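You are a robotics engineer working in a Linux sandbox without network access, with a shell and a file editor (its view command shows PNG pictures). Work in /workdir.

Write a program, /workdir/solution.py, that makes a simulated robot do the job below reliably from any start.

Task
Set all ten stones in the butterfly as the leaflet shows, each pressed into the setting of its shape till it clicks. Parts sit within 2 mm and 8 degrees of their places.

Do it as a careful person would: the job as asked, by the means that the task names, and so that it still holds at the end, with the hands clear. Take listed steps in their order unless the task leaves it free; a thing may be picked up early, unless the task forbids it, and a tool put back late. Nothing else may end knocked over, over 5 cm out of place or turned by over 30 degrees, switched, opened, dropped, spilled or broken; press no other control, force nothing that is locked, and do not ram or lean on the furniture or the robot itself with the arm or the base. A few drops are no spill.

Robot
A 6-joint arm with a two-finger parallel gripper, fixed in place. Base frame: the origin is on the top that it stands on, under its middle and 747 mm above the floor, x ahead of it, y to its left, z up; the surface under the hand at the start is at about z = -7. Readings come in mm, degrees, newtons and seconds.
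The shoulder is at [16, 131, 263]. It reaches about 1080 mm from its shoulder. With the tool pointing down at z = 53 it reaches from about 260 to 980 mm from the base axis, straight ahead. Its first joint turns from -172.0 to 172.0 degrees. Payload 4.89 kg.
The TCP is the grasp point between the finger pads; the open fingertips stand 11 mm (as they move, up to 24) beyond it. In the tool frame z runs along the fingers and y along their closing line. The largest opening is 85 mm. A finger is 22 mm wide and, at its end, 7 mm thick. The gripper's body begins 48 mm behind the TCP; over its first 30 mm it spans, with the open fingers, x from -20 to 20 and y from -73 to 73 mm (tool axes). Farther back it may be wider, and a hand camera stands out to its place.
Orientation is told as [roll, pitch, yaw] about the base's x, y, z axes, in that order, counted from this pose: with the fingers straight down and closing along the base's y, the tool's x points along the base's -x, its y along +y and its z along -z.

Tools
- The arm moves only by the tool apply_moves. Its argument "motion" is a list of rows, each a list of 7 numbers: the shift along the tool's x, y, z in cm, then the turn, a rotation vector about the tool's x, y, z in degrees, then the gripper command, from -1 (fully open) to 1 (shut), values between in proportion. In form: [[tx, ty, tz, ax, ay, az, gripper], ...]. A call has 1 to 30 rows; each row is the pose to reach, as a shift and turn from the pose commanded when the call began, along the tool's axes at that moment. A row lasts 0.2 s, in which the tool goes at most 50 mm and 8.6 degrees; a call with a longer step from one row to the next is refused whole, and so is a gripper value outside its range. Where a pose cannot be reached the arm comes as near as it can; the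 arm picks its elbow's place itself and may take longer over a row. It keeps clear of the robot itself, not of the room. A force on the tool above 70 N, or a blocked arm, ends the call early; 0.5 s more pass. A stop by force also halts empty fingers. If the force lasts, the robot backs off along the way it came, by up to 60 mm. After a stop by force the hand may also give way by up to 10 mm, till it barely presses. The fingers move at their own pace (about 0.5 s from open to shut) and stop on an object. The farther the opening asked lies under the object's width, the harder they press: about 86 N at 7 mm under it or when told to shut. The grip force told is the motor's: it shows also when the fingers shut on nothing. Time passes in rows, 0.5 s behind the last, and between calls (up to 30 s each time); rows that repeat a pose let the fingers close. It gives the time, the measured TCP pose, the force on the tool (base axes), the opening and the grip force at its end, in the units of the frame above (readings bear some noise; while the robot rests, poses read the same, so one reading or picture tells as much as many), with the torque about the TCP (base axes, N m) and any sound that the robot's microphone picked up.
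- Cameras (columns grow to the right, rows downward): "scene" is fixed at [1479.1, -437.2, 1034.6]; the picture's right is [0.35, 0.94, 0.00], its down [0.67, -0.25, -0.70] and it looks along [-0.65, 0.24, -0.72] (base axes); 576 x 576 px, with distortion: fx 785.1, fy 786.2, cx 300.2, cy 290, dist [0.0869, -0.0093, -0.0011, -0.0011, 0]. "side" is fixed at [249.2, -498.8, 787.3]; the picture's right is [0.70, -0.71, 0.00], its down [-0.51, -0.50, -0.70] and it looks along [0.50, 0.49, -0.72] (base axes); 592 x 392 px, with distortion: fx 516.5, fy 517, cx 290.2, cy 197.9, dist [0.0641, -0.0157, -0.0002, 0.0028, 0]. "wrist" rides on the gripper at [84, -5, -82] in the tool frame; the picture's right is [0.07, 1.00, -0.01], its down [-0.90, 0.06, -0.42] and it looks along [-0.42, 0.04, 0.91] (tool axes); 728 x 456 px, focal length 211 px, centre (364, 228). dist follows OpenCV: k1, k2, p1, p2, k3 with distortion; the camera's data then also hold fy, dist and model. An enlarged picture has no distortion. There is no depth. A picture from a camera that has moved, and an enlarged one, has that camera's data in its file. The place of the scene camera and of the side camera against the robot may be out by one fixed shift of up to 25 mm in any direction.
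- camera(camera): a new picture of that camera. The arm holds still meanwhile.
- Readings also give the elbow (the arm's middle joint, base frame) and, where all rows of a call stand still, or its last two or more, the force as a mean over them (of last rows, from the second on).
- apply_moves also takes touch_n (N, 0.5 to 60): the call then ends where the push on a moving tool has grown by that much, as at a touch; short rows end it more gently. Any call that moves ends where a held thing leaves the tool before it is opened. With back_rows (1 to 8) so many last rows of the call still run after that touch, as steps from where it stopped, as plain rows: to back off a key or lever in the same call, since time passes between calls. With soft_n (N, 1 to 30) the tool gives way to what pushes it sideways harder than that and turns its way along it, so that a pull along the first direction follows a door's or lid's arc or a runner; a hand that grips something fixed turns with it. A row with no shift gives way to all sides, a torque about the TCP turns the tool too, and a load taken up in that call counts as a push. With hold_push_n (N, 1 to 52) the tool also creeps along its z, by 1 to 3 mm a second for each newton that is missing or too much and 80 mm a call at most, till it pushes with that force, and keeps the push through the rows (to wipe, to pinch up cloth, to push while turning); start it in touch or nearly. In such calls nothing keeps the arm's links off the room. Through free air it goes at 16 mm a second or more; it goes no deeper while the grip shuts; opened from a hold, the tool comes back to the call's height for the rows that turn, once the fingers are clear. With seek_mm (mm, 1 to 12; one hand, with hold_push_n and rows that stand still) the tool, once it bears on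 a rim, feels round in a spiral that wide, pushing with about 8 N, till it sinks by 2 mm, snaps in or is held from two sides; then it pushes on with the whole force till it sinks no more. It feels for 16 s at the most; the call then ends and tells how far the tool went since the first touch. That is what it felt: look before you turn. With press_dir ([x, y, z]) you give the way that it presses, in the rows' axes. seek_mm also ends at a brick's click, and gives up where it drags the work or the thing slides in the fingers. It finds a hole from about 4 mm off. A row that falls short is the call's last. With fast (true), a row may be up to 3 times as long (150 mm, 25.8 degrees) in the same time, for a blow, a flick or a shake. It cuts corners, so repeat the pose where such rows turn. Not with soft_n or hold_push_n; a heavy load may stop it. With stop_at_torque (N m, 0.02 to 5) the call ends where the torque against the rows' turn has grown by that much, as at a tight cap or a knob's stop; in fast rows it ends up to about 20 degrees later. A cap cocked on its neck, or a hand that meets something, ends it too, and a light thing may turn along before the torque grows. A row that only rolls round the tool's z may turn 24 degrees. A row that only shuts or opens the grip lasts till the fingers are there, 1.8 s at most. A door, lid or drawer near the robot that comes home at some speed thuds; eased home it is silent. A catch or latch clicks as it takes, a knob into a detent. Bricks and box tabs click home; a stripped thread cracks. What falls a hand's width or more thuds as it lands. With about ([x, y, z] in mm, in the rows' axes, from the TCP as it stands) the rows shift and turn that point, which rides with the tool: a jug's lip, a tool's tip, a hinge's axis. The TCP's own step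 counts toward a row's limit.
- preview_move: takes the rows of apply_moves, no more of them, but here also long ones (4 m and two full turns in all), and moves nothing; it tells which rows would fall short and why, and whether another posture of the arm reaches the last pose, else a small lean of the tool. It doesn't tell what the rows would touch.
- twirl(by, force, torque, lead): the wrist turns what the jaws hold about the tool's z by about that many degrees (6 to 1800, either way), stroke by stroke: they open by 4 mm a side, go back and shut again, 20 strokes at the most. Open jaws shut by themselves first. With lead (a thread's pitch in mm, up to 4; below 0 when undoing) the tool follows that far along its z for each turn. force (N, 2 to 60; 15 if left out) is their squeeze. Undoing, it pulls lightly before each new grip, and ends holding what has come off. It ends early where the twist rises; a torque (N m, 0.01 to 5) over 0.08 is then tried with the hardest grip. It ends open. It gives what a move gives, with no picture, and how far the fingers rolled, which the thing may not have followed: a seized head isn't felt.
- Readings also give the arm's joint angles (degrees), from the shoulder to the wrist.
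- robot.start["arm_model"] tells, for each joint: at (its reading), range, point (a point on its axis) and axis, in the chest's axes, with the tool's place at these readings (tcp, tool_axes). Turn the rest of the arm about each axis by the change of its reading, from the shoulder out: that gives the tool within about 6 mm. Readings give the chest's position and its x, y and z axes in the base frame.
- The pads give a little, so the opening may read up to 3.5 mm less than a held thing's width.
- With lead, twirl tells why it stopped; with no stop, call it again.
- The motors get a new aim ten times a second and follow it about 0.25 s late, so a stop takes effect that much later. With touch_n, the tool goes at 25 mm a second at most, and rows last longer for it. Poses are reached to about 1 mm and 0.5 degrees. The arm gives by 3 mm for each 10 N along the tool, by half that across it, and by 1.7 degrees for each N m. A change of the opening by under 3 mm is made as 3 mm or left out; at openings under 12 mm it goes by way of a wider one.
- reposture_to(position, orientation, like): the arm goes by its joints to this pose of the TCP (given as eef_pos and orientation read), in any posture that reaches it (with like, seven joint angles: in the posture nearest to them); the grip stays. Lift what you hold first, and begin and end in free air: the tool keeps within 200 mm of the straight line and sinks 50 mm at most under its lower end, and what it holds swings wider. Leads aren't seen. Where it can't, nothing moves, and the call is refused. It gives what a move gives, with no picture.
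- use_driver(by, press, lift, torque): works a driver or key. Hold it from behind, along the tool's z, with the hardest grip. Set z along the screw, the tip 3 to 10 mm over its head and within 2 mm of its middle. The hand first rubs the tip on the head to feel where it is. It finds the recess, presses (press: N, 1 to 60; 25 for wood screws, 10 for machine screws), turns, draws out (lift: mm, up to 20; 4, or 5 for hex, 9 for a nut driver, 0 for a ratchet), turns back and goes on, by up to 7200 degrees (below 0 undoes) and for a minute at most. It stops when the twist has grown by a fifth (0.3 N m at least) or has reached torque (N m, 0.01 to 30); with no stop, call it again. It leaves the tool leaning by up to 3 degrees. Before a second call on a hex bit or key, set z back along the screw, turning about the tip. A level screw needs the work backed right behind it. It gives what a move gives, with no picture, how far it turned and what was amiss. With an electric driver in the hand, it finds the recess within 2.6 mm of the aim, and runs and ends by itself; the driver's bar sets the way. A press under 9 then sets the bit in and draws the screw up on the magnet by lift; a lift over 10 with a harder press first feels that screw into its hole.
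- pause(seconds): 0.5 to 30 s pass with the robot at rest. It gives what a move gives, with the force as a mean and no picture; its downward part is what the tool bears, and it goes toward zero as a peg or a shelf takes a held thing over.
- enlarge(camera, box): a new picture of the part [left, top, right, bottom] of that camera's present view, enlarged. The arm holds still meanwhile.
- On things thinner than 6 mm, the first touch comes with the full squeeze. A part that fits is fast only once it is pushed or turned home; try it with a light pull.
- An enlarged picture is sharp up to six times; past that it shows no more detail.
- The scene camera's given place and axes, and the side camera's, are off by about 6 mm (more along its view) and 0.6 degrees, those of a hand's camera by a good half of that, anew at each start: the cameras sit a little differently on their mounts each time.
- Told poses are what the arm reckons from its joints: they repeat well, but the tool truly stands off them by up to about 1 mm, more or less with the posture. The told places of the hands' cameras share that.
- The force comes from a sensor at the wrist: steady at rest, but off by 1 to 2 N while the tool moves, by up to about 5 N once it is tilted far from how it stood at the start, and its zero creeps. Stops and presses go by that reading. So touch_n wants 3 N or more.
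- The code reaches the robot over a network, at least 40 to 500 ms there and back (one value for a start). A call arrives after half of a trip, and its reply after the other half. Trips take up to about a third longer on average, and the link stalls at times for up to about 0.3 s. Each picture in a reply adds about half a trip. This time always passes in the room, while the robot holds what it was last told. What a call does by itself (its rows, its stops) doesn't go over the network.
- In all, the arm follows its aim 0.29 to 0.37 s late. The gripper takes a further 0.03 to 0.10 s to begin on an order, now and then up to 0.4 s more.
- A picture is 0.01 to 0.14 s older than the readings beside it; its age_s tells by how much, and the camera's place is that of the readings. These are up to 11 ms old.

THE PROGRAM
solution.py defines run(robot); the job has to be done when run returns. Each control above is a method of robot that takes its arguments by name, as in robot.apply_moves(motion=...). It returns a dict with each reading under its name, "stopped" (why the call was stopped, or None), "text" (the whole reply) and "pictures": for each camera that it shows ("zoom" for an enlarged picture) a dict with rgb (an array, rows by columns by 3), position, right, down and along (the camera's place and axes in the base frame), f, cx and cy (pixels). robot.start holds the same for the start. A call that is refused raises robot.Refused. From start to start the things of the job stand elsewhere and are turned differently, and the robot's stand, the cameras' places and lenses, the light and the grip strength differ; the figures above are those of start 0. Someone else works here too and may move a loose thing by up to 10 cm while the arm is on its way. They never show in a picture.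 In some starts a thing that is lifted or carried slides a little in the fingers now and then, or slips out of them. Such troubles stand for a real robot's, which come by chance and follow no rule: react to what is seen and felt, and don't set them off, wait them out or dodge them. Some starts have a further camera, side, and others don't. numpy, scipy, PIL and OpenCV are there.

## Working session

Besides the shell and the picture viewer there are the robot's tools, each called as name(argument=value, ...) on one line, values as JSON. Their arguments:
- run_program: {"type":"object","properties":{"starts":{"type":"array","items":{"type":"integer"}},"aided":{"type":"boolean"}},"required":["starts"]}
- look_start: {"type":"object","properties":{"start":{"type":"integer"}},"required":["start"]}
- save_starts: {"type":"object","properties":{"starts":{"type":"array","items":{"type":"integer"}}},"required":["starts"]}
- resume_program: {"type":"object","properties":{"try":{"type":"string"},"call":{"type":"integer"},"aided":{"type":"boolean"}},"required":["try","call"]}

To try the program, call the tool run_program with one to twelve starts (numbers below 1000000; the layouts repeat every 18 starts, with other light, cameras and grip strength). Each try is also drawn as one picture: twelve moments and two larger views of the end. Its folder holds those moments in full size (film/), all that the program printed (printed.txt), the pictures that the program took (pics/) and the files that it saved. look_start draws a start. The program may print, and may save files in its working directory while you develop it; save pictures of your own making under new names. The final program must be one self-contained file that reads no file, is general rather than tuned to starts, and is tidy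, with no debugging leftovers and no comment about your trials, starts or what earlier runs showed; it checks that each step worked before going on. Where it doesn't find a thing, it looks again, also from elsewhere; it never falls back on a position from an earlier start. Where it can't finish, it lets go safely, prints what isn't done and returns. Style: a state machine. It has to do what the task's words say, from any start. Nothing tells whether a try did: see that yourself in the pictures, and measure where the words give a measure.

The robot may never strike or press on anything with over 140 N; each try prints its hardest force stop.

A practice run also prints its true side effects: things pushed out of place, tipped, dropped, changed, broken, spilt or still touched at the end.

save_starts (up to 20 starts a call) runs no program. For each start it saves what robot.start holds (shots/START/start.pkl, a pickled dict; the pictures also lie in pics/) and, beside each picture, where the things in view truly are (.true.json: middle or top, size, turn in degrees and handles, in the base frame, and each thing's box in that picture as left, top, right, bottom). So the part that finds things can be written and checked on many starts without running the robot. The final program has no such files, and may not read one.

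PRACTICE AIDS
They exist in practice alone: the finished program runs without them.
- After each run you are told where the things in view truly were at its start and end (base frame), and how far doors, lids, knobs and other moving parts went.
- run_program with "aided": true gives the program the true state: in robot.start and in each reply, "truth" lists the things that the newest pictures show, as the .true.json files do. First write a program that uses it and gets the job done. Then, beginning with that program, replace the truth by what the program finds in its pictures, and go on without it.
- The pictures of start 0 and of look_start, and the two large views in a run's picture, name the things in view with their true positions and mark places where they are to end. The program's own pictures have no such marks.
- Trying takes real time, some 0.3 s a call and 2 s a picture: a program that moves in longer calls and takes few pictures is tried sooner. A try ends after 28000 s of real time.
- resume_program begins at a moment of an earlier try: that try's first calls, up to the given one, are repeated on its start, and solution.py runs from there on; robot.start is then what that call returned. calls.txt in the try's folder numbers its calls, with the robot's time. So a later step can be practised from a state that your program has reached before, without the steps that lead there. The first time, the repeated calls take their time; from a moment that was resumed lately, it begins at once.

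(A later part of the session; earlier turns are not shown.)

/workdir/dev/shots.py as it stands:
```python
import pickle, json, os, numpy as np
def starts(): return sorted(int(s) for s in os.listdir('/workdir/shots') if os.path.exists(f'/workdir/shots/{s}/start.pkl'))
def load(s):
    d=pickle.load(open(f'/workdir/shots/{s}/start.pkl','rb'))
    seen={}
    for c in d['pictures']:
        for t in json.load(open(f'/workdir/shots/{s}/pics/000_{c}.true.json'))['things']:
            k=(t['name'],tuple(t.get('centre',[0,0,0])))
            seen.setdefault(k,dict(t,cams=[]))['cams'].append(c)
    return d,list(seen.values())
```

```bash
cd /workdir && df -h . | tail -1 && free -g | head -2 && mkdir -p src && python3 - <<'EOF'
import numpy as np
up=np.array([[15.75, 30.88], [18.55, 34.63], [25.66, 42.14], [34.46, 49.6], [42.98, 55.42], [54.96, 61.35], [66.95, 65.17], [77.24, 66.8], [85.06, 65.75], [90.12, 61.98], [93.3, 56.5], [94.72, 49.2], [93.4, 40.27], [89.5, 29.91], [83.51, 19.5], [75.15, 10.07], [65.22, 2.37], [53.24, -2.69], [40.45, -4.46]])
lo=np.array([[40.34, -7.76], [48.69, -10.82], [60.26, -17.48], [68.89, -25.11], [76.48, -33.78], [82.18, -43.9], [84.47, -54.34], [83.9, -61.68], [80.0, -67.57], [72.74, -71.43], [63.69, -72.81], [53.26, -70.56], [41.84, -65.25], [31.6, -58.9], [22.11, -50.23], [14.63, -39.06], [9.3, -27.92]])
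for a in (up,lo): print([tuple(p) for p in np.round((a-[0,.06])/1.0114,1).tolist()])
EOF
cat > src/a_head.py <<'EOF'
"""Sets the ten stones of the jewelled butterfly, in the leaflet's order.

Lengths are in mm and angles in degrees, in the robot's base frame unless said otherwise.
"""
from dataclasses import dataclass, replace

import cv2
import numpy as np
from scipy import ndimage
from scipy.interpolate import CubicSpline
from scipy.optimize import least_squares, minimize
from scipy.spatial import ConvexHull
from scipy.spatial.transform import Rotation


# ---------------------------------------------------------------- geometry

UP = np.array([0.0, 0.0, 1.0])


def spin(yaw):
    c, s = np.cos(np.radians(yaw)), np.sin(np.radians(yaw))
    return np.array([[c, -s, 0.0], [s, c, 0.0], [0.0, 0.0, 1.0]])


def turn(vector):
    return Rotation.from_rotvec(vector, degrees=True).as_matrix()


def turn_vector(matrix):
    return Rotation.from_matrix(matrix).as_rotvec(degrees=True)


def wrap(angle, period=360.0):
    return (angle + period / 2) % period - period / 2


def bearing(vector):
    return np.degrees(np.arctan2(vector[1], vector[0]))


def unit(vectors):
    return vectors / (np.linalg.norm(vectors, axis=-1, keepdims=True) + 1e-12)


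def apart(a, b):
    """Level distance of two points."""
    return float(np.hypot(a[0] - b[0], a[1] - b[1]))


def at_height(points, z):
    points = np.asarray(points, float)[..., :2]
    return np.concatenate([points, np.full(points.shape[:-1] + (1,), float(z))], axis=-1)


def polygon(corners, a, b):
    angles = np.arange(corners) * 2 * np.pi / corners
    return np.column_stack([a * np.cos(angles), b * np.sin(angles)])


def mirrored(half):
    """The whole anticlockwise outline, from its right half listed bottom to top."""
    return np.array(half + [(-x, y) for x, y in half[::-1] if x > 0], float)


def blur(image, sigma):
    return cv2.GaussianBlur(image.astype(np.float32), (0, 0), sigma)


def sample(image, pixels):
    """The image at a 2-D array of pixels; NaN outside it."""
    pixels = np.clip(pixels, -1e4, 1e4).astype(np.float32)
    return cv2.remap(image, pixels[..., 0], pixels[..., 1], cv2.INTER_LINEAR,
                     borderValue=(np.nan,) * 4)


def climb(score, start, steps):
    """The nearest maximum of a score, and its value."""
    simplex = np.asarray(start, float) + np.vstack([np.zeros(len(steps)), np.diag(steps)])
    best = minimize(lambda x: -score(x), simplex[0], method="Nelder-Mead",
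                    options=dict(initial_simplex=simplex, xatol=0.02, fatol=1e-3, maxfev=400))
    return best.x, -best.fun


# ---------------------------------------------------------------- the kit, at its nominal size

PLAQUE_HALF = np.array([110.0, 85.0])
BOARD_TOP, GOLD_TOP, RIM_TOP = 14.0, 16.0, 20.5       # over the table
FOOT, GIRDLE, STONE_TOP = 1.0, 9.4, 14.0              # over a stone's underside
WINGS = (
    [(15.6, 30.5), (18.3, 34.2), (25.4, 41.6), (34.1, 49.0), (42.5, 54.7), (54.3, 60.6),
     (66.2, 64.4), (76.4, 66.0), (84.1, 64.9), (89.1, 61.2), (92.2, 55.8), (93.7, 48.6),
     (92.3, 39.8), (88.5, 29.5), (82.6, 19.2), (74.3, 9.9), (64.5, 2.3), (52.6, -2.7),
     (40.0, -4.5)],
    [(39.9, -7.7), (48.1, -10.8), (59.6, -17.3), (68.1, -24.9), (75.6, -33.5), (81.3, -43.5),
     (83.5, -53.8), (83.0, -61.0), (79.1, -66.9), (71.9, -70.7), (63.0, -72.0), (52.7, -69.8),
     (41.4, -64.6), (31.2, -58.3), (21.9, -49.7), (14.5, -38.7), (9.2, -27.7)],
)


@dataclass(frozen=True, eq=False)
class Cut:
    """A kind of stone, in the axes that it has in its setting."""
    name: str
    outline: np.ndarray
    period: float           # the turn after which it looks the same
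    colour: tuple           # log(red / green), log(blue / green) in white light
    grips: tuple            # (direction of the closing line, its handicap in mm of clearance)
    waist: tuple = (0.0, 0.0)


LONG = Cut("long", mirrored([(0.6, -20), (4.7, -13.3), (6.9, -6.7), (7.55, 0), (6.9, 6.7),
                             (4.7, 13.3), (0.6, 20)]), 180, (0.45, 0.85), ((0, 0),))
HEXAGON = Cut("hexagon", polygon(6, 9, 9), 60, (-0.65, -1.0), ((30, 0),))
OVAL = Cut("oval", polygon(16, 16, 11), 180, (-1.1, -0.15), ((90, 0),))
DROP = Cut("drop", mirrored([(2.23, -14.75), (6.25, -12.8), (9, -9.33), (10, -5), (9, -0.65),
                             (1.3, 13.85), (0, 15)]), 360, (0.6, 0.3), ((0, 0), (180, 0)), (0.0, -5.0))
ROUND = Cut("round", polygon(16, 8, 8), 22.5, (1.4, 0.2), ((11.25, 0),))
SQUARE = Cut("square", polygon(4, 10.3, 10.3), 90, (-0.65, 0.55), ((45, 0),))

# The leaflet's steps: each cut, and the middles of its settings on the plaque.
STEPS = (
    (LONG, [(0, -8)]),
    (HEXAGON, [(0, 32)]),
    (OVAL, [(-41, 19), (41, 19)]),
    (DROP, [(-34, -28), (34, -28)]),
    (ROUND, [(-73, 47), (73, 47)]),
    (SQUARE, [(-65, -52), (65, -52)]),
)


# ---------------------------------------------------------------- pictures

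class View:
    """A picture with its camera."""

    def __init__(self, picture, mount=np.zeros(6)):
        self.rgb = np.asarray(picture["rgb"], np.float32)
        self.size = np.array(self.rgb.shape[1::-1])
        self.focal = np.array([picture["f"], picture.get("fy", picture["f"])], float)
        self.middle = np.array([picture["cx"], picture["cy"]], float) - 0.5
        self.radial = np.asarray(picture.get("dist", (0, 0)), float)[:2]
        self.told_place = np.asarray(picture["position"], float)
        self.told_axes = Rotation.from_matrix(
            np.column_stack([picture["right"], picture["down"], picture["along"]])).as_matrix()
        self.remount(mount)

    def remount(self, mount):
        """Corrects the told pose by a shift and a turn in the camera's own axes."""
        self.place = self.told_place + self.told_axes @ mount[:3]
        self.axes = self.told_axes @ turn(mount[3:])

    def project(self, points):
        local = (points - self.place) @ self.axes
        flat = np.clip(local[..., :2] / np.maximum(local[..., 2:], 1e-3), -9, 9)
        if self.radial.any():
            r2 = np.minimum((flat ** 2).sum(-1, keepdims=True), 1.0)
            flat = flat * (1 + self.radial[0] * r2 + self.radial[1] * r2 ** 2)
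        return self.middle + self.focal * flat

    def detail(self, point):
        """Pixels to a mm at this point."""
        return self.focal[0] / max((point - self.place) @ self.axes[:, 2], 1.0)

    def from_above(self, centre, reach, step):
        """The level square round centre as an image (columns along x), and its points."""
        ticks = np.arange(-round(reach / step), round(reach / step) + 1) * step
        points = centre + at_height(np.dstack(np.meshgrid(ticks, ticks)), 0)
        smooth = blur(self.rgb, np.clip(0.4 * step * self.detail(centre), 0.3, 2.5))
        return sample(smooth, self.project(points)), points


def stencil(outlines, yaw, reach, step):
    """Filled outlines, turned by yaw, on a grid like that of View.from_above."""
    n, fine = round(reach / step), 4
    image = np.zeros((fine * (2 * n + 1),) * 2, np.uint8)
    for outline in outlines:
        corners = (np.asarray(outline) @ spin(yaw)[:2, :2].T / step + n + 0.5) * fine - 0.5
        cv2.fillPoly(image, [np.round(corners).astype(np.int32)], 1)
    return cv2.resize(image.astype(np.float32), (2 * n + 1,) * 2, interpolation=cv2.INTER_AREA)


def slide(image, kernel):
    return cv2.filter2D(image, -1, kernel, borderType=cv2.BORDER_CONSTANT)


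EOF
cat > src/b_plaque.py <<'EOF'
# ---------------------------------------------------------------- seeing the plaque

@dataclass(frozen=True, eq=False)
class Plaque:
    place: np.ndarray       # its middle, level with the gold
    yaw: float
    scale: float = 1.0

    def point(self, xy, height=GOLD_TOP):
        """Where nominal points of the plaque are."""
        return self.place + self.scale * at_height(xy, height - GOLD_TOP) @ spin(self.yaw).T

    def beyond(self, points):
        """How far points lie outside the plaque's edge; negative inside."""
        local = (at_height(points, 0) - self.place) @ spin(self.yaw)
        return (np.abs(local[..., :2]) - self.scale * PLAQUE_HALF).max(-1)

    @property
    def table(self):
        return self.place[2] - self.scale * GOLD_TOP


def wing_edges():
    """Points along the edges of the four wings, and their outward normals."""
    points, normals = [], []
    for knots in WINGS:
        run = np.r_[0, np.cumsum(np.linalg.norm(np.diff(knots, axis=0), axis=1))]
        curve, where = CubicSpline(run, knots), np.arange(0, run[-1], 2.0)
        for side in ([1, 1], [-1, 1]):
            points.append(curve(where) * side)
            normals.append(unit(curve(where, 1))[:, ::-1] * [-1, 1] * side)
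    return np.vstack(points), np.vstack(normals)


WING_POINTS, WING_NORMALS = wing_edges()


def spot_plaque(view, centre, reach, step, scale=1.0):
    """The best match to a bright butterfly on a dark board round centre, and its correlation."""
    image, points = view.from_above(centre, reach, step)
    seen = np.isfinite(image[..., 0]).astype(np.float32)
    light = np.nan_to_num(np.log((image[..., 0] + 20) / 120))
    board = [PLAQUE_HALF * [(1, 1), (-1, 1), (-1, -1), (1, -1)] * scale]
    gold = [mirrored((WINGS[0] + WINGS[1] + [(0, -31)])[::-1]) * scale,
            (polygon(12, 13, 13) + (0, 32)) * scale]
    best = (Plaque(centre, 0.0, scale), -1.0)
    for yaw in range(0, 360, 5):
        window = stencil([board[0] * 1.06], yaw, 160, step)
        pattern = window - stencil(board, yaw, 160, step) + stencil(gold, yaw, 160, step)
        count = np.maximum(slide(seen, window), 1)
        bright, mean = slide(seen, pattern) / count, slide(light, window) / count
        spread = np.maximum(slide(light ** 2, window) / count - mean ** 2, 0.01)
        score = (slide(light, pattern) / count - mean * bright) / np.sqrt(
            spread * np.maximum(bright * (1 - bright), 0.1))
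        score *= np.minimum(count / (0.8 * window.sum()), 1)
        peak = np.unravel_index(score.argmax(), score.shape)
        if score[peak] > best[1]:
            best = (Plaque(points[peak], float(yaw), scale), float(score[peak]))
    return best


def trace_wings(view, plaque, reach):
    """Seeks the step from gold to dark within reach of each point of the wings' edges.

    Gives the indices of those found, their pixels, the normals scaled so as to turn pixels
    into mm, and how many were in view.
    """
    pixels = view.project(plaque.point(WING_POINTS))
    along = view.project(plaque.point(WING_POINTS + WING_NORMALS[:, ::-1] * [1, -1])) - pixels
    across = unit(along[:, ::-1] * [1, -1])
    gain = ((view.project(plaque.point(WING_POINTS + WING_NORMALS)) - pixels) * across).sum(1)
    across, gain = across * np.sign(gain)[:, None], np.maximum(np.abs(gain), 1e-3)
    half = max(3.0, reach * view.detail(plaque.place))
    offsets = np.arange(-half, half + 0.01, 0.5)
    profile = sample(blur(view.rgb[..., 0], 0.7),
                     pixels[:, None] + across[:, None] * offsets[:, None])
    inside = np.isfinite(profile).all(1)
    profile = np.nan_to_num(profile)
    fall = -ndimage.gaussian_filter1d(profile, 1.5, order=1, mode="nearest")
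    broad = -ndimage.gaussian_filter1d(np.log(profile + 20), 5, order=1, mode="nearest")
    near = np.abs(np.arange(len(offsets)) - broad.argmax(1)[:, None]) < 5
    peak = np.clip((fall * near).argmax(1), 1, len(offsets) - 2)
    before, top, after = (fall[np.arange(len(peak)), peak + k] for k in (-1, 0, 1))
    offset = offsets[peak] + 0.25 * np.clip(
        (after - before) / np.maximum(2 * top - before - after, 1e-6), -1, 1)
    found = np.flatnonzero(inside & (top > 1.5) & (broad.max(1) > 0.015)
                           & (peak > 1) & (peak < len(offsets) - 2))
    return (found, (pixels + across * offset[:, None])[found], (across / gain[:, None])[found],
            int(inside.sum()))


def wing_errors(views, traces, plaque):
    points = plaque.point(WING_POINTS)
    return np.concatenate([((view.project(points[found]) - pixels) * normals).sum(1)
                           for view, (found, pixels, normals, _) in zip(views, traces)])


def fit_plaque(views, plaque, reaches=(6, 3, 1.2, 0.8), mount=None):
    """Fits the wings' edges. Given a camera mount, fits that and the kit's size as well.

    Gives the plaque, the mount, and the share of the edges in view that fit closely.
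    """
    doubts = np.array([20, 20, 5, 10] + ([] if mount is None else [0.1, 3, 3, 3, 0.4, 0.4, 0.4]))

    def moved(x):
        if mount is None:
            return Plaque(plaque.place + x[:3], plaque.yaw + x[3], plaque.scale)
        for view in views:
            view.remount(x[5:])
        return Plaque(plaque.place + x[:3], plaque.yaw + x[3], plaque.scale + x[4])

    x = np.zeros(4) if mount is None else np.r_[np.zeros(5), mount]
    for reach in reaches:
        traces = [trace_wings(view, moved(x), reach) for view in views]
        x = least_squares(lambda y: np.r_[wing_errors(views, traces, moved(y)), 0.1 * y / doubts],
                          x, loss="cauchy", f_scale=reach / 5, x_scale=doubts).x
    close = (np.abs(wing_errors(views, traces, moved(x))) < reaches[-1] / 2).sum()
    share = close / max(sum(trace[3] for trace in traces), 60)
    return moved(x), None if mount is None else x[5:], share


EOF
cat > src/e_hand.py <<'EOF'
# ---------------------------------------------------------------- the hand

FINGERS_DOWN = np.diag([-1.0, 1.0, -1.0])
OPEN, SHUT = 85.0, 0.0
WRIST_SWING = 168.0         # of the last joint, either way


class Trouble(Exception):
    """A step did not come out as it should."""


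def finger_length(opening):
    """How far the fingertips stand beyond the TCP; they swing on parallel links."""
    return np.sqrt(57.5 ** 2 - (opening / 2 - 5.5) ** 2) - 33.2


def hand_axes(yaw, pitch=0.0):
    return spin(yaw) @ turn([0, pitch, 0]) @ FINGERS_DOWN


def easy_yaw(place):
    """The yaw at which the last joint is in the middle of its range."""
    sideways = np.degrees(np.arcsin(115.0 / max(np.hypot(place[0], place[1]), 200.0)))
    return bearing(place) - sideways


def within_reach(place):
    """The nearest place that the arm reaches with the fingers down."""
    longest = np.hypot(np.sqrt(808.0 ** 2 - (place[2] - 21.0) ** 2) + 160.0, 115.0)
    radius = np.hypot(place[0], place[1])
    return at_height(np.asarray(place) * np.clip(radius, 300.0, longest) / radius, place[2])


class Hand:
    """Moves the tool in the base frame and takes the wrist camera's pictures."""

    def __init__(self, robot):
        self.robot = robot
        self.reading = robot.start
        self.opening = float(robot.start["gripper_width"])
        self.aim, self.aim_axes = self.place, self.axes
        self.mount = np.zeros(6)
        self.lens = View(robot.start["pictures"]["wrist"])
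        self.eye = (self.lens.place - self.place) @ self.axes
        self.eye_axes = self.axes.T @ self.lens.axes

    @property
    def place(self):
        return np.array(self.reading["eef_pos"], float)

    @property
    def axes(self):
        angles = Rotation.from_euler("xyz", self.reading["orientation"], degrees=True)
        return angles.as_matrix() @ FINGERS_DOWN

    @property
    def yaw(self):
        """Counted on through half turns, as the wrist's joints have it."""
        joints = self.reading["joint angles"]
        rough = joints[0] - joints[-1]
        return rough + wrap(bearing(self.aim_axes[:, 1]) - 90 - rough)

    @property
    def pitch(self):
        return np.degrees(np.arcsin(self.aim_axes[2, 0]))

    @property
    def width(self):
        return self.reading["gripper_width"]

    @property
    def force(self):
        return np.array(self.reading.get("mean force", self.reading["wrist_force"]), float)

    def send(self, poses, **options):
        """Runs rows through these poses, and keeps track of the pose that is commanded."""
        grip = float(np.clip(1 - 2 * self.opening / OPEN, -1, 1))
        rows = [[*((place - self.aim) @ self.aim_axes / 10).tolist(),
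                 *turn_vector(self.aim_axes.T @ axes).tolist(), grip] for place, axes in poses]
        self.reading = self.robot.apply_moves(motion=rows, **options)
        place, axes = poses[-1]
        miss, twist = self.place - place, turn_vector(self.axes @ axes.T)
        arrived = (not self.reading["stopped"] and np.linalg.norm(miss) < 4
                   and np.linalg.norm(twist) < 1.5)
        trust = 0.35 if arrived else 1.0
        self.aim, self.aim_axes = place + trust * miss, turn(trust * twist) @ axes
        return arrived

    def move(self, place, yaw=None, pitch=0.0, pace=45.0, touch=None):
        """Goes straight to a pose, by pace mm a row; tells whether it got there."""
        start = np.r_[self.aim, self.yaw, self.pitch]
        way = np.r_[place, self.yaw if yaw is None else yaw, pitch] - start
        count = int(max(np.linalg.norm(way[:3]) / pace, np.linalg.norm(way[3:]) / 7.0)) + 1
        stops = start + way * np.arange(1, count + 1)[:, None] / count
        options = {} if touch is None else {"touch_n": touch}
        for part in np.array_split(stops, -(-count // 24)):
            if not self.send([(s[:3], hand_axes(*s[3:])) for s in part], **options):
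                return False
        return True

    def go(self, place, yaw=None, **how):
        if not self.move(place, yaw, **how):
            raise Trouble("the hand was held up on its way")

    def grip(self, opening):
        self.opening = opening
        self.send([(self.aim, self.aim_axes)] * 2)

    def settle(self):
        self.reading = self.robot.pause(seconds=0.5)

    def look(self, point=None, zoom=1.0):
        """A picture from the wrist, enlarged round a point if one is given."""
        if point is None:
            return View(self.robot.camera(camera="wrist")["pictures"]["wrist"], self.mount)
        local = ((point - self.place) @ self.axes - self.eye) @ self.eye_axes
        half = self.lens.size / (2 * np.clip(zoom, 1.05, 6.0))
        pixel = np.clip(self.lens.middle + self.lens.focal * local[:2] / max(local[2], 1.0),
                        half, self.lens.size - half)
        box = np.round(np.r_[pixel - half, pixel + half]).astype(int).tolist()
        return View(self.robot.enlarge(camera="wrist", box=box)["pictures"]["zoom"], self.mount)

    def eye_over(self, point, yaw, z):
        """The TCP's place, at height z, that puts the camera over a point."""
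        return within_reach(at_height(at_height(point, 0) - hand_axes(yaw) @ self.eye, z))


EOF
cat > dev/t_coarse.py <<'EOF'
import time
exec(''.join(open('/workdir/src/'+f).read() for f in ('a_head.py','b_plaque.py')))
from shots import *
bad=0; sc=[]
t=time.time()
for s in starts():
    d,T=load(s); pl=[t for t in T if 'plaque' in t['name']][0]
    for cam in ('scene','side','wrist'):
        p,score=spot_plaque(View(d['pictures'][cam]),np.array([0,0,10.]),1050,5)
        e=apart(p.place,pl['centre']); ey=wrap(p.yaw-pl['yaw']); sc.append((cam,score,e,abs(ey)))
        if e>45 or abs(ey)>8 or score<.55: print(s,cam,'%.2f err %.0f %.0f'%(score,e,ey))
for cam in ('scene','side','wrist'): print(cam,np.percentile([x[1:] for x in sc if x[0]==cam],[0,5,50,95,100],axis=0).round(2).T.tolist())
print(time.time()-t)
EOF
cd dev && python3 t_coarse.py
```

```text
/dev/vda        252G  2.3G   79G   3% /
               total        used        free      shared  buff/cache   available
Mem:               3           0           3           0           0           3
[(15.6, 30.5), (18.3, 34.2), (25.4, 41.6), (34.1, 49.0), (42.5, 54.7), (54.3, 60.6), (66.2, 64.4), (76.4, 66.0), (84.1, 64.9), (89.1, 61.2), (92.2, 55.8), (93.7, 48.6), (92.3, 39.8), (88.5, 29.5), (82.6, 19.2), (74.3, 9.9), (64.5, 2.3), (52.6, -2.7), (40.0, -4.5)]
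[(39.9, -7.7), (48.1, -10.8), (59.6, -17.3), (68.1, -24.9), (75.6, -33.5), (81.3, -43.5), (83.5, -53.8), (83.0, -61.0), (79.1, -66.9), (71.9, -70.7), (63.0, -72.0), (52.7, -69.8), (41.4, -64.6), (31.2, -58.3), (21.9, -49.7), (14.5, -38.7), (9.2, -27.7)]
Still running in the background as job /tmp/bash_jobs.1000/57a8b03520e5 (pid 2460).
```

```bash
cd /workdir && tail -90 /tmp/bash_jobs.1000/57a8b03520e5/stdout; cat /tmp/bash_jobs.1000/57a8b03520e5/stderr | tail
```

```text
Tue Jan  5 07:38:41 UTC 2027
/dev/vda        252G  2.3G   79G   3% /
               total        used        free      shared  buff/cache   available
Mem:               3           0           3           0           0           3
[(15.6, 30.5), (18.3, 34.2), (25.4, 41.6), (34.1, 49.0), (42.5, 54.7), (54.3, 60.6), (66.2, 64.4), (76.4, 66.0), (84.1, 64.9), (89.1, 61.2), (92.2, 55.8), (93.7, 48.6), (92.3, 39.8), (88.5, 29.5), (82.6, 19.2), (74.3, 9.9), (64.5, 2.3), (52.6, -2.7), (40.0, -4.5)]
[(39.9, -7.7), (48.1, -10.8), (59.6, -17.3), (68.1, -24.9), (75.6, -33.5), (81.3, -43.5), (83.5, -53.8), (83.0, -61.0), (79.1, -66.9), (71.9, -70.7), (63.0, -72.0), (52.7, -69.8), (41.4, -64.6), (31.2, -58.3), (21.9, -49.7), (14.5, -38.7), (9.2, -27.7)]
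3 wrist 0.46 err 897 146
9 wrist 0.39 err 403 135
11 wrist 0.42 err 343 -27
13 wrist 0.54 err 344 124
22 wrist 0.44 err 515 97
29 wrist 0.48 err 704 58
31 scene 0.52 err 21 -1
31 wrist 0.42 err 457 -31
33 wrist 0.46 err 392 167
35 wrist 0.48 err 584 129
36 wrist 0.44 err 401 112
37 wrist 0.47 err 578 150
38 side 0.66 err 23 -178
46 scene 0.45 err 50 0
47 wrist 0.39 err 807 -52
50 wrist 0.43 err 483 169
53 wrist 0.43 err 14 -1
54 scene 0.66 err 49 2
57 wrist 0.41 err 220 -84
62 wrist 0.51 err 708 47
67 wrist 0.43 err 586 -56
75 wrist 0.48 err 18 1
76 wrist 0.44 err 385 -148
scene [[0.45, 0.62, 0.72, 0.81, 0.86], [0.0, 3.79, 17.03, 37.53, 50.25], [0.0, 0.0, 1.0, 2.0, 3.0]]
side [[0.56, 0.65, 0.71, 0.79, 0.83], [4.24, 6.92, 15.0, 24.58, 29.7], [0.0, 0.0, 1.0, 2.0, 178.0]]
wrist [[0.39, 0.42, 0.69, 0.8, 0.84], [0.0, 1.0, 6.32, 609.67, 896.93], [0.0, 0.0, 2.0, 146.4, 169.0]]
608.3487780094147
```

```bash
cd /workdir && cat src/a_head.py src/b_plaque.py
```

```text
"""Sets the ten stones of the jewelled butterfly, in the leaflet's order.

Lengths are in mm and angles in degrees, in the robot's base frame unless said otherwise.
"""
from dataclasses import dataclass, replace

import cv2
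import numpy as np
from scipy import ndimage
from scipy.interpolate import CubicSpline
from scipy.optimize import least_squares, minimize
from scipy.spatial import ConvexHull
from scipy.spatial.transform import Rotation


# ---------------------------------------------------------------- geometry

UP = np.array([0.0, 0.0, 1.0])


def spin(yaw):
    c, s = np.cos(np.radians(yaw)), np.sin(np.radians(yaw))
    return np.array([[c, -s, 0.0], [s, c, 0.0], [0.0, 0.0, 1.0]])


def turn(vector):
    return Rotation.from_rotvec(vector, degrees=True).as_matrix()


def turn_vector(matrix):
    return Rotation.from_matrix(matrix).as_rotvec(degrees=True)


def wrap(angle, period=360.0):
    return (angle + period / 2) % period - period / 2


def bearing(vector):
    return np.degrees(np.arctan2(vector[1], vector[0]))


def unit(vectors):
    return vectors / (np.linalg.norm(vectors, axis=-1, keepdims=True) + 1e-12)


def apart(a, b):
    """Level distance of two points."""
    return float(np.hypot(a[0] - b[0], a[1] - b[1]))


def at_height(points, z):
    points = np.asarray(points, float)[..., :2]
    return np.concatenate([points, np.full(points.shape[:-1] + (1,), float(z))], axis=-1)


def polygon(corners, a, b):
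    angles = np.arange(corners) * 2 * np.pi / corners
    return np.column_stack([a * np.cos(angles), b * np.sin(angles)])


def mirrored(half):
    """The whole anticlockwise outline, from its right half listed bottom to top."""
    return np.array(half + [(-x, y) for x, y in half[::-1] if x > 0], float)


def blur(image, sigma):
    return cv2.GaussianBlur(image.astype(np.float32), (0, 0), sigma)


def sample(image, pixels):
    """The image at a 2-D array of pixels; NaN outside it."""
    pixels = np.clip(pixels, -1e4, 1e4).astype(np.float32)
    return cv2.remap(image, pixels[..., 0], pixels[..., 1], cv2.INTER_LINEAR,
                     borderValue=(np.nan,) * 4)


def climb(score, start, steps):
    """The nearest maximum of a score, and its value."""
    simplex = np.asarray(start, float) + np.vstack([np.zeros(len(steps)), np.diag(steps)])
    best = minimize(lambda x: -score(x), simplex[0], method="Nelder-Mead",
                    options=dict(initial_simplex=simplex, xatol=0.02, fatol=1e-3, maxfev=400))
    return best.x, -best.fun


# ---------------------------------------------------------------- the kit, at its nominal size

PLAQUE_HALF = np.array([110.0, 85.0])
BOARD_TOP, GOLD_TOP, RIM_TOP = 14.0, 16.0, 20.5       # over the table
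FOOT, GIRDLE, STONE_TOP = 1.0, 9.4, 14.0              # over a stone's underside
WINGS = (
    [(15.6, 30.5), (18.3, 34.2), (25.4, 41.6), (34.1, 49.0), (42.5, 54.7), (54.3, 60.6),
     (66.2, 64.4), (76.4, 66.0), (84.1, 64.9), (89.1, 61.2), (92.2, 55.8), (93.7, 48.6),
     (92.3, 39.8), (88.5, 29.5), (82.6, 19.2), (74.3, 9.9), (64.5, 2.3), (52.6, -2.7),
     (40.0, -4.5)],
    [(39.9, -7.7), (48.1, -10.8), (59.6, -17.3), (68.1, -24.9), (75.6, -33.5), (81.3, -43.5),
     (83.5, -53.8), (83.0, -61.0), (79.1, -66.9), (71.9, -70.7), (63.0, -72.0), (52.7, -69.8),
     (41.4, -64.6), (31.2, -58.3), (21.9, -49.7), (14.5, -38.7), (9.2, -27.7)],
)


@dataclass(frozen=True, eq=False)
class Cut:
    """A kind of stone, in the axes that it has in its setting."""
    name: str
    outline: np.ndarray
    period: float           # the turn after which it looks the same
    colour: tuple           # log(red / green), log(blue / green) in white light
    grips: tuple            # (direction of the closing line, its handicap in mm of clearance)
    waist: tuple = (0.0, 0.0)


LONG = Cut("long", mirrored([(0.6, -20), (4.7, -13.3), (6.9, -6.7), (7.55, 0), (6.9, 6.7),
                             (4.7, 13.3), (0.6, 20)]), 180, (0.45, 0.85), ((0, 0),))
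HEXAGON = Cut("hexagon", polygon(6, 9, 9), 60, (-0.65, -1.0), ((30, 0),))
OVAL = Cut("oval", polygon(16, 16, 11), 180, (-1.1, -0.15), ((90, 0),))
DROP = Cut("drop", mirrored([(2.23, -14.75), (6.25, -12.8), (9, -9.33), (10, -5), (9, -0.65),
                             (1.3, 13.85), (0, 15)]), 360, (0.6, 0.3), ((0, 0), (180, 0)), (0.0, -5.0))
ROUND = Cut("round", polygon(16, 8, 8), 22.5, (1.4, 0.2), ((11.25, 0),))
SQUARE = Cut("square", polygon(4, 10.3, 10.3), 90, (-0.65, 0.55), ((45, 0),))

# The leaflet's steps: each cut, and the middles of its settings on the plaque.
STEPS = (
    (LONG, [(0, -8)]),
    (HEXAGON, [(0, 32)]),
    (OVAL, [(-41, 19), (41, 19)]),
    (DROP, [(-34, -28), (34, -28)]),
    (ROUND, [(-73, 47), (73, 47)]),
    (SQUARE, [(-65, -52), (65, -52)]),
)


# ---------------------------------------------------------------- pictures

class View:
    """A picture with its camera."""

    def __init__(self, picture, mount=np.zeros(6)):
        self.rgb = np.asarray(picture["rgb"], np.float32)
        self.size = np.array(self.rgb.shape[1::-1])
        self.focal = np.array([picture["f"], picture.get("fy", picture["f"])], float)
        self.middle = np.array([picture["cx"], picture["cy"]], float) - 0.5
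        self.radial = np.asarray(picture.get("dist", (0, 0)), float)[:2]
        self.told_place = np.asarray(picture["position"], float)
        self.told_axes = Rotation.from_matrix(
            np.column_stack([picture["right"], picture["down"], picture["along"]])).as_matrix()
        self.remount(mount)

    def remount(self, mount):
        """Corrects the told pose by a shift and a turn in the camera's own axes."""
        self.place = self.told_place + self.told_axes @ mount[:3]
        self.axes = self.told_axes @ turn(mount[3:])

    def project(self, points):
        local = (points - self.place) @ self.axes
        flat = np.clip(local[..., :2] / np.maximum(local[..., 2:], 1e-3), -9, 9)
        if self.radial.any():
            r2 = np.minimum((flat ** 2).sum(-1, keepdims=True), 1.0)
            flat = flat * (1 + self.radial[0] * r2 + self.radial[1] * r2 ** 2)
        return self.middle + self.focal * flat

    def detail(self, point):
        """Pixels to a mm at this point."""
        return self.focal[0] / max((point - self.place) @ self.axes[:, 2], 1.0)

    def from_above(self, centre, reach, step):
        """The level square round centre as an image (columns along x), and its points."""
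        ticks = np.arange(-round(reach / step), round(reach / step) + 1) * step
        points = centre + at_height(np.dstack(np.meshgrid(ticks, ticks)), 0)
        smooth = blur(self.rgb, np.clip(0.4 * step * self.detail(centre), 0.3, 2.5))
        return sample(smooth, self.project(points)), points


def stencil(outlines, yaw, reach, step):
    """Filled outlines, turned by yaw, on a grid like that of View.from_above."""
    n, fine = round(reach / step), 4
    image = np.zeros((fine * (2 * n + 1),) * 2, np.uint8)
    for outline in outlines:
        corners = (np.asarray(outline) @ spin(yaw)[:2, :2].T / step + n + 0.5) * fine - 0.5
        cv2.fillPoly(image, [np.round(corners).astype(np.int32)], 1)
    return cv2.resize(image.astype(np.float32), (2 * n + 1,) * 2, interpolation=cv2.INTER_AREA)


def slide(image, kernel):
    return cv2.filter2D(image, -1, kernel, borderType=cv2.BORDER_CONSTANT)


# ---------------------------------------------------------------- seeing the plaque

@dataclass(frozen=True, eq=False)
class Plaque:
    place: np.ndarray       # its middle, level with the gold
    yaw: float
    scale: float = 1.0

    def point(self, xy, height=GOLD_TOP):
        """Where nominal points of the plaque are."""
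        return self.place + self.scale * at_height(xy, height - GOLD_TOP) @ spin(self.yaw).T

    def beyond(self, points):
        """How far points lie outside the plaque's edge; negative inside."""
        local = (at_height(points, 0) - self.place) @ spin(self.yaw)
        return (np.abs(local[..., :2]) - self.scale * PLAQUE_HALF).max(-1)

    @property
    def table(self):
        return self.place[2] - self.scale * GOLD_TOP


def wing_edges():
    """Points along the edges of the four wings, and their outward normals."""
    points, normals = [], []
    for knots in WINGS:
        run = np.r_[0, np.cumsum(np.linalg.norm(np.diff(knots, axis=0), axis=1))]
        curve, where = CubicSpline(run, knots), np.arange(0, run[-1], 2.0)
        for side in ([1, 1], [-1, 1]):
            points.append(curve(where) * side)
            normals.append(unit(curve(where, 1))[:, ::-1] * [-1, 1] * side)
    return np.vstack(points), np.vstack(normals)


WING_POINTS, WING_NORMALS = wing_edges()


def spot_plaque(view, centre, reach, step, scale=1.0):
    """The best match to a bright butterfly on a dark board round centre, and its correlation."""
    image, points = view.from_above(centre, reach, step)
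    seen = np.isfinite(image[..., 0]).astype(np.float32)
    light = np.nan_to_num(np.log((image[..., 0] + 20) / 120))
    board = [PLAQUE_HALF * [(1, 1), (-1, 1), (-1, -1), (1, -1)] * scale]
    gold = [mirrored((WINGS[0] + WINGS[1] + [(0, -31)])[::-1]) * scale,
            (polygon(12, 13, 13) + (0, 32)) * scale]
    best = (Plaque(centre, 0.0, scale), -1.0)
    for yaw in range(0, 360, 5):
        window = stencil([board[0] * 1.06], yaw, 160, step)
        pattern = window - stencil(board, yaw, 160, step) + stencil(gold, yaw, 160, step)
        count = np.maximum(slide(seen, window), 1)
        bright, mean = slide(seen, pattern) / count, slide(light, window) / count
        spread = np.maximum(slide(light ** 2, window) / count - mean ** 2, 0.01)
        score = (slide(light, pattern) / count - mean * bright) / np.sqrt(
            spread * np.maximum(bright * (1 - bright), 0.1))
        score *= np.minimum(count / (0.8 * window.sum()), 1)
        peak = np.unravel_index(score.argmax(), score.shape)
        if score[peak] > best[1]:
            best = (Plaque(points[peak], float(yaw), scale), float(score[peak]))
    return best


def trace_wings(view, plaque, reach):
    """Seeks the step from gold to dark within reach of each point of the wings' edges.

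    Gives the indices of those found, their pixels, the normals scaled so as to turn pixels
    into mm, and how many were in view.
    """
    pixels = view.project(plaque.point(WING_POINTS))
    along = view.project(plaque.point(WING_POINTS + WING_NORMALS[:, ::-1] * [1, -1])) - pixels
    across = unit(along[:, ::-1] * [1, -1])
    gain = ((view.project(plaque.point(WING_POINTS + WING_NORMALS)) - pixels) * across).sum(1)
    across, gain = across * np.sign(gain)[:, None], np.maximum(np.abs(gain), 1e-3)
    half = max(3.0, reach * view.detail(plaque.place))
    offsets = np.arange(-half, half + 0.01, 0.5)
    profile = sample(blur(view.rgb[..., 0], 0.7),
                     pixels[:, None] + across[:, None] * offsets[:, None])
    inside = np.isfinite(profile).all(1)
    profile = np.nan_to_num(profile)
    fall = -ndimage.gaussian_filter1d(profile, 1.5, order=1, mode="nearest")
    broad = -ndimage.gaussian_filter1d(np.log(profile + 20), 5, order=1, mode="nearest")
    near = np.abs(np.arange(len(offsets)) - broad.argmax(1)[:, None]) < 5
    peak = np.clip((fall * near).argmax(1), 1, len(offsets) - 2)
    before, top, after = (fall[np.arange(len(peak)), peak + k] for k in (-1, 0, 1))
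    offset = offsets[peak] + 0.25 * np.clip(
        (after - before) / np.maximum(2 * top - before - after, 1e-6), -1, 1)
    found = np.flatnonzero(inside & (top > 1.5) & (broad.max(1) > 0.015)
                           & (peak > 1) & (peak < len(offsets) - 2))
    return (found, (pixels + across * offset[:, None])[found], (across / gain[:, None])[found],
            int(inside.sum()))


def wing_errors(views, traces, plaque):
    points = plaque.point(WING_POINTS)
    return np.concatenate([((view.project(points[found]) - pixels) * normals).sum(1)
                           for view, (found, pixels, normals, _) in zip(views, traces)])


def fit_plaque(views, plaque, reaches=(6, 3, 1.2, 0.8), mount=None):
    """Fits the wings' edges. Given a camera mount, fits that and the kit's size as well.

    Gives the plaque, the mount, and the share of the edges in view that fit closely.
    """
    doubts = np.array([20, 20, 5, 10] + ([] if mount is None else [0.1, 3, 3, 3, 0.4, 0.4, 0.4]))

    def moved(x):
        if mount is None:
            return Plaque(plaque.place + x[:3], plaque.yaw + x[3], plaque.scale)
        for view in views:
            view.remount(x[5:])
        return Plaque(plaque.place + x[:3], plaque.yaw + x[3], plaque.scale + x[4])

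    x = np.zeros(4) if mount is None else np.r_[np.zeros(5), mount]
    for reach in reaches:
        traces = [trace_wings(view, moved(x), reach) for view in views]
        x = least_squares(lambda y: np.r_[wing_errors(views, traces, moved(y)), 0.1 * y / doubts],
                          x, loss="cauchy", f_scale=reach / 5, x_scale=doubts).x
    close = (np.abs(wing_errors(views, traces, moved(x))) < reaches[-1] / 2).sum()
    share = close / max(sum(trace[3] for trace in traces), 60)
    return moved(x), None if mount is None else x[5:], share
```

```bash
cd /workdir && cat src/e_hand.py; cat dev/shots.py dev/mont.py dev/t_coarse.py; ls dev runs
```

```text
# ---------------------------------------------------------------- the hand

FINGERS_DOWN = np.diag([-1.0, 1.0, -1.0])
OPEN, SHUT = 85.0, 0.0
WRIST_SWING = 168.0         # of the last joint, either way


class Trouble(Exception):
    """A step did not come out as it should."""


def finger_length(opening):
    """How far the fingertips stand beyond the TCP; they swing on parallel links."""
    return np.sqrt(57.5 ** 2 - (opening / 2 - 5.5) ** 2) - 33.2


def hand_axes(yaw, pitch=0.0):
    return spin(yaw) @ turn([0, pitch, 0]) @ FINGERS_DOWN


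def easy_yaw(place):
    """The yaw at which the last joint is in the middle of its range."""
    sideways = np.degrees(np.arcsin(115.0 / max(np.hypot(place[0], place[1]), 200.0)))
    return bearing(place) - sideways


def within_reach(place):
    """The nearest place that the arm reaches with the fingers down."""
    longest = np.hypot(np.sqrt(808.0 ** 2 - (place[2] - 21.0) ** 2) + 160.0, 115.0)
    radius = np.hypot(place[0], place[1])
    return at_height(np.asarray(place) * np.clip(radius, 300.0, longest) / radius, place[2])


class Hand:
    """Moves the tool in the base frame and takes the wrist camera's pictures."""

    def __init__(self, robot):
        self.robot = robot
        self.reading = robot.start
        self.opening = float(robot.start["gripper_width"])
        self.aim, self.aim_axes = self.place, self.axes
        self.mount = np.zeros(6)
        self.lens = View(robot.start["pictures"]["wrist"])
        self.eye = (self.lens.place - self.place) @ self.axes
        self.eye_axes = self.axes.T @ self.lens.axes

    @property
    def place(self):
        return np.array(self.reading["eef_pos"], float)

    @property
    def axes(self):
        angles = Rotation.from_euler("xyz", self.reading["orientation"], degrees=True)
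        return angles.as_matrix() @ FINGERS_DOWN

    @property
    def yaw(self):
        """Counted on through half turns, as the wrist's joints have it."""
        joints = self.reading["joint angles"]
        rough = joints[0] - joints[-1]
        return rough + wrap(bearing(self.aim_axes[:, 1]) - 90 - rough)

    @property
    def pitch(self):
        return np.degrees(np.arcsin(self.aim_axes[2, 0]))

    @property
    def width(self):
        return self.reading["gripper_width"]

    @property
    def force(self):
        return np.array(self.reading.get("mean force", self.reading["wrist_force"]), float)

    def send(self, poses, **options):
        """Runs rows through these poses, and keeps track of the pose that is commanded."""
        grip = float(np.clip(1 - 2 * self.opening / OPEN, -1, 1))
        rows = [[*((place - self.aim) @ self.aim_axes / 10).tolist(),
                 *turn_vector(self.aim_axes.T @ axes).tolist(), grip] for place, axes in poses]
        self.reading = self.robot.apply_moves(motion=rows, **options)
        place, axes = poses[-1]
        miss, twist = self.place - place, turn_vector(self.axes @ axes.T)
        arrived = (not self.reading["stopped"] and np.linalg.norm(miss) < 4
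                   and np.linalg.norm(twist) < 1.5)
        trust = 0.35 if arrived else 1.0
        self.aim, self.aim_axes = place + trust * miss, turn(trust * twist) @ axes
        return arrived

    def move(self, place, yaw=None, pitch=0.0, pace=45.0, touch=None):
        """Goes straight to a pose, by pace mm a row; tells whether it got there."""
        start = np.r_[self.aim, self.yaw, self.pitch]
        way = np.r_[place, self.yaw if yaw is None else yaw, pitch] - start
        count = int(max(np.linalg.norm(way[:3]) / pace, np.linalg.norm(way[3:]) / 7.0)) + 1
        stops = start + way * np.arange(1, count + 1)[:, None] / count
        options = {} if touch is None else {"touch_n": touch}
        for part in np.array_split(stops, -(-count // 24)):
            if not self.send([(s[:3], hand_axes(*s[3:])) for s in part], **options):
                return False
        return True

    def go(self, place, yaw=None, **how):
        if not self.move(place, yaw, **how):
            raise Trouble("the hand was held up on its way")

    def grip(self, opening):
        self.opening = opening
        self.send([(self.aim, self.aim_axes)] * 2)

    def settle(self):
        self.reading = self.robot.pause(seconds=0.5)

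    def look(self, point=None, zoom=1.0):
        """A picture from the wrist, enlarged round a point if one is given."""
        if point is None:
            return View(self.robot.camera(camera="wrist")["pictures"]["wrist"], self.mount)
        local = ((point - self.place) @ self.axes - self.eye) @ self.eye_axes
        half = self.lens.size / (2 * np.clip(zoom, 1.05, 6.0))
        pixel = np.clip(self.lens.middle + self.lens.focal * local[:2] / max(local[2], 1.0),
                        half, self.lens.size - half)
        box = np.round(np.r_[pixel - half, pixel + half]).astype(int).tolist()
        return View(self.robot.enlarge(camera="wrist", box=box)["pictures"]["zoom"], self.mount)

    def eye_over(self, point, yaw, z):
        """The TCP's place, at height z, that puts the camera over a point."""
        return within_reach(at_height(at_height(point, 0) - hand_axes(yaw) @ self.eye, z))


import pickle, json, os, numpy as np
def starts(): return sorted(int(s) for s in os.listdir('/workdir/shots') if os.path.exists(f'/workdir/shots/{s}/start.pkl'))
def load(s):
    d=pickle.load(open(f'/workdir/shots/{s}/start.pkl','rb'))
    seen={}
    for c in d['pictures']:
        for t in json.load(open(f'/workdir/shots/{s}/pics/000_{c}.true.json'))['things']:
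            k=(t['name'],tuple(t.get('centre',[0,0,0])))
            seen.setdefault(k,dict(t,cams=[]))['cams'].append(c)
    return d,list(seen.values())
import sys, cv2, numpy as np
def mont(ims, cols, out, scale=1.0):
    h=max(i.shape[0] for i in ims); w=max(i.shape[1] for i in ims)
    rows=(len(ims)+cols-1)//cols
    m=np.zeros((rows*h,cols*w,3),np.uint8)
    for k,i in enumerate(ims):
        if i.ndim==2: i=np.dstack([i]*3)
        m[(k//cols)*h:(k//cols)*h+i.shape[0],(k%cols)*w:(k%cols)*w+i.shape[1]]=i
    if scale!=1: m=cv2.resize(m,None,fx=scale,fy=scale,interpolation=cv2.INTER_AREA if scale<1 else cv2.INTER_CUBIC)
    cv2.imwrite(out,m)
if __name__=='__main__':
    mont([cv2.imread(f) for f in sys.argv[4:]], int(sys.argv[2]), sys.argv[1], float(sys.argv[3]))
import time
exec(''.join(open('/workdir/src/'+f).read() for f in ('a_head.py','b_plaque.py')))
from shots import *
bad=0; sc=[]
t=time.time()
for s in starts():
    d,T=load(s); pl=[t for t in T if 'plaque' in t['name']][0]
    for cam in ('scene','side','wrist'):
        p,score=spot_plaque(View(d['pictures'][cam]),np.array([0,0,10.]),1050,5)
        e=apart(p.place,pl['centre']); ey=wrap(p.yaw-pl['yaw']); sc.append((cam,score,e,abs(ey)))
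        if e>45 or abs(ey)>8 or score<.55: print(s,cam,'%.2f err %.0f %.0f'%(score,e,ey))
for cam in ('scene','side','wrist'): print(cam,np.percentile([x[1:] for x in sc if x[0]==cam],[0,5,50,95,100],axis=0).round(2).T.tolist())
print(time.time()-t)
dev:
all.txt
base.py
bez.png
geo.py
m1.png
m2.png
model1.py
mont.py
ort1.py
ort2.py
scenes0.png
scenes1.png
scenes2.png
shots.py
stone1.py
stone2.py
t_coarse.py
x1.pkl

runs:
002_start0
006_start0
007_start0
008_start0
009_start0
010_start0
```

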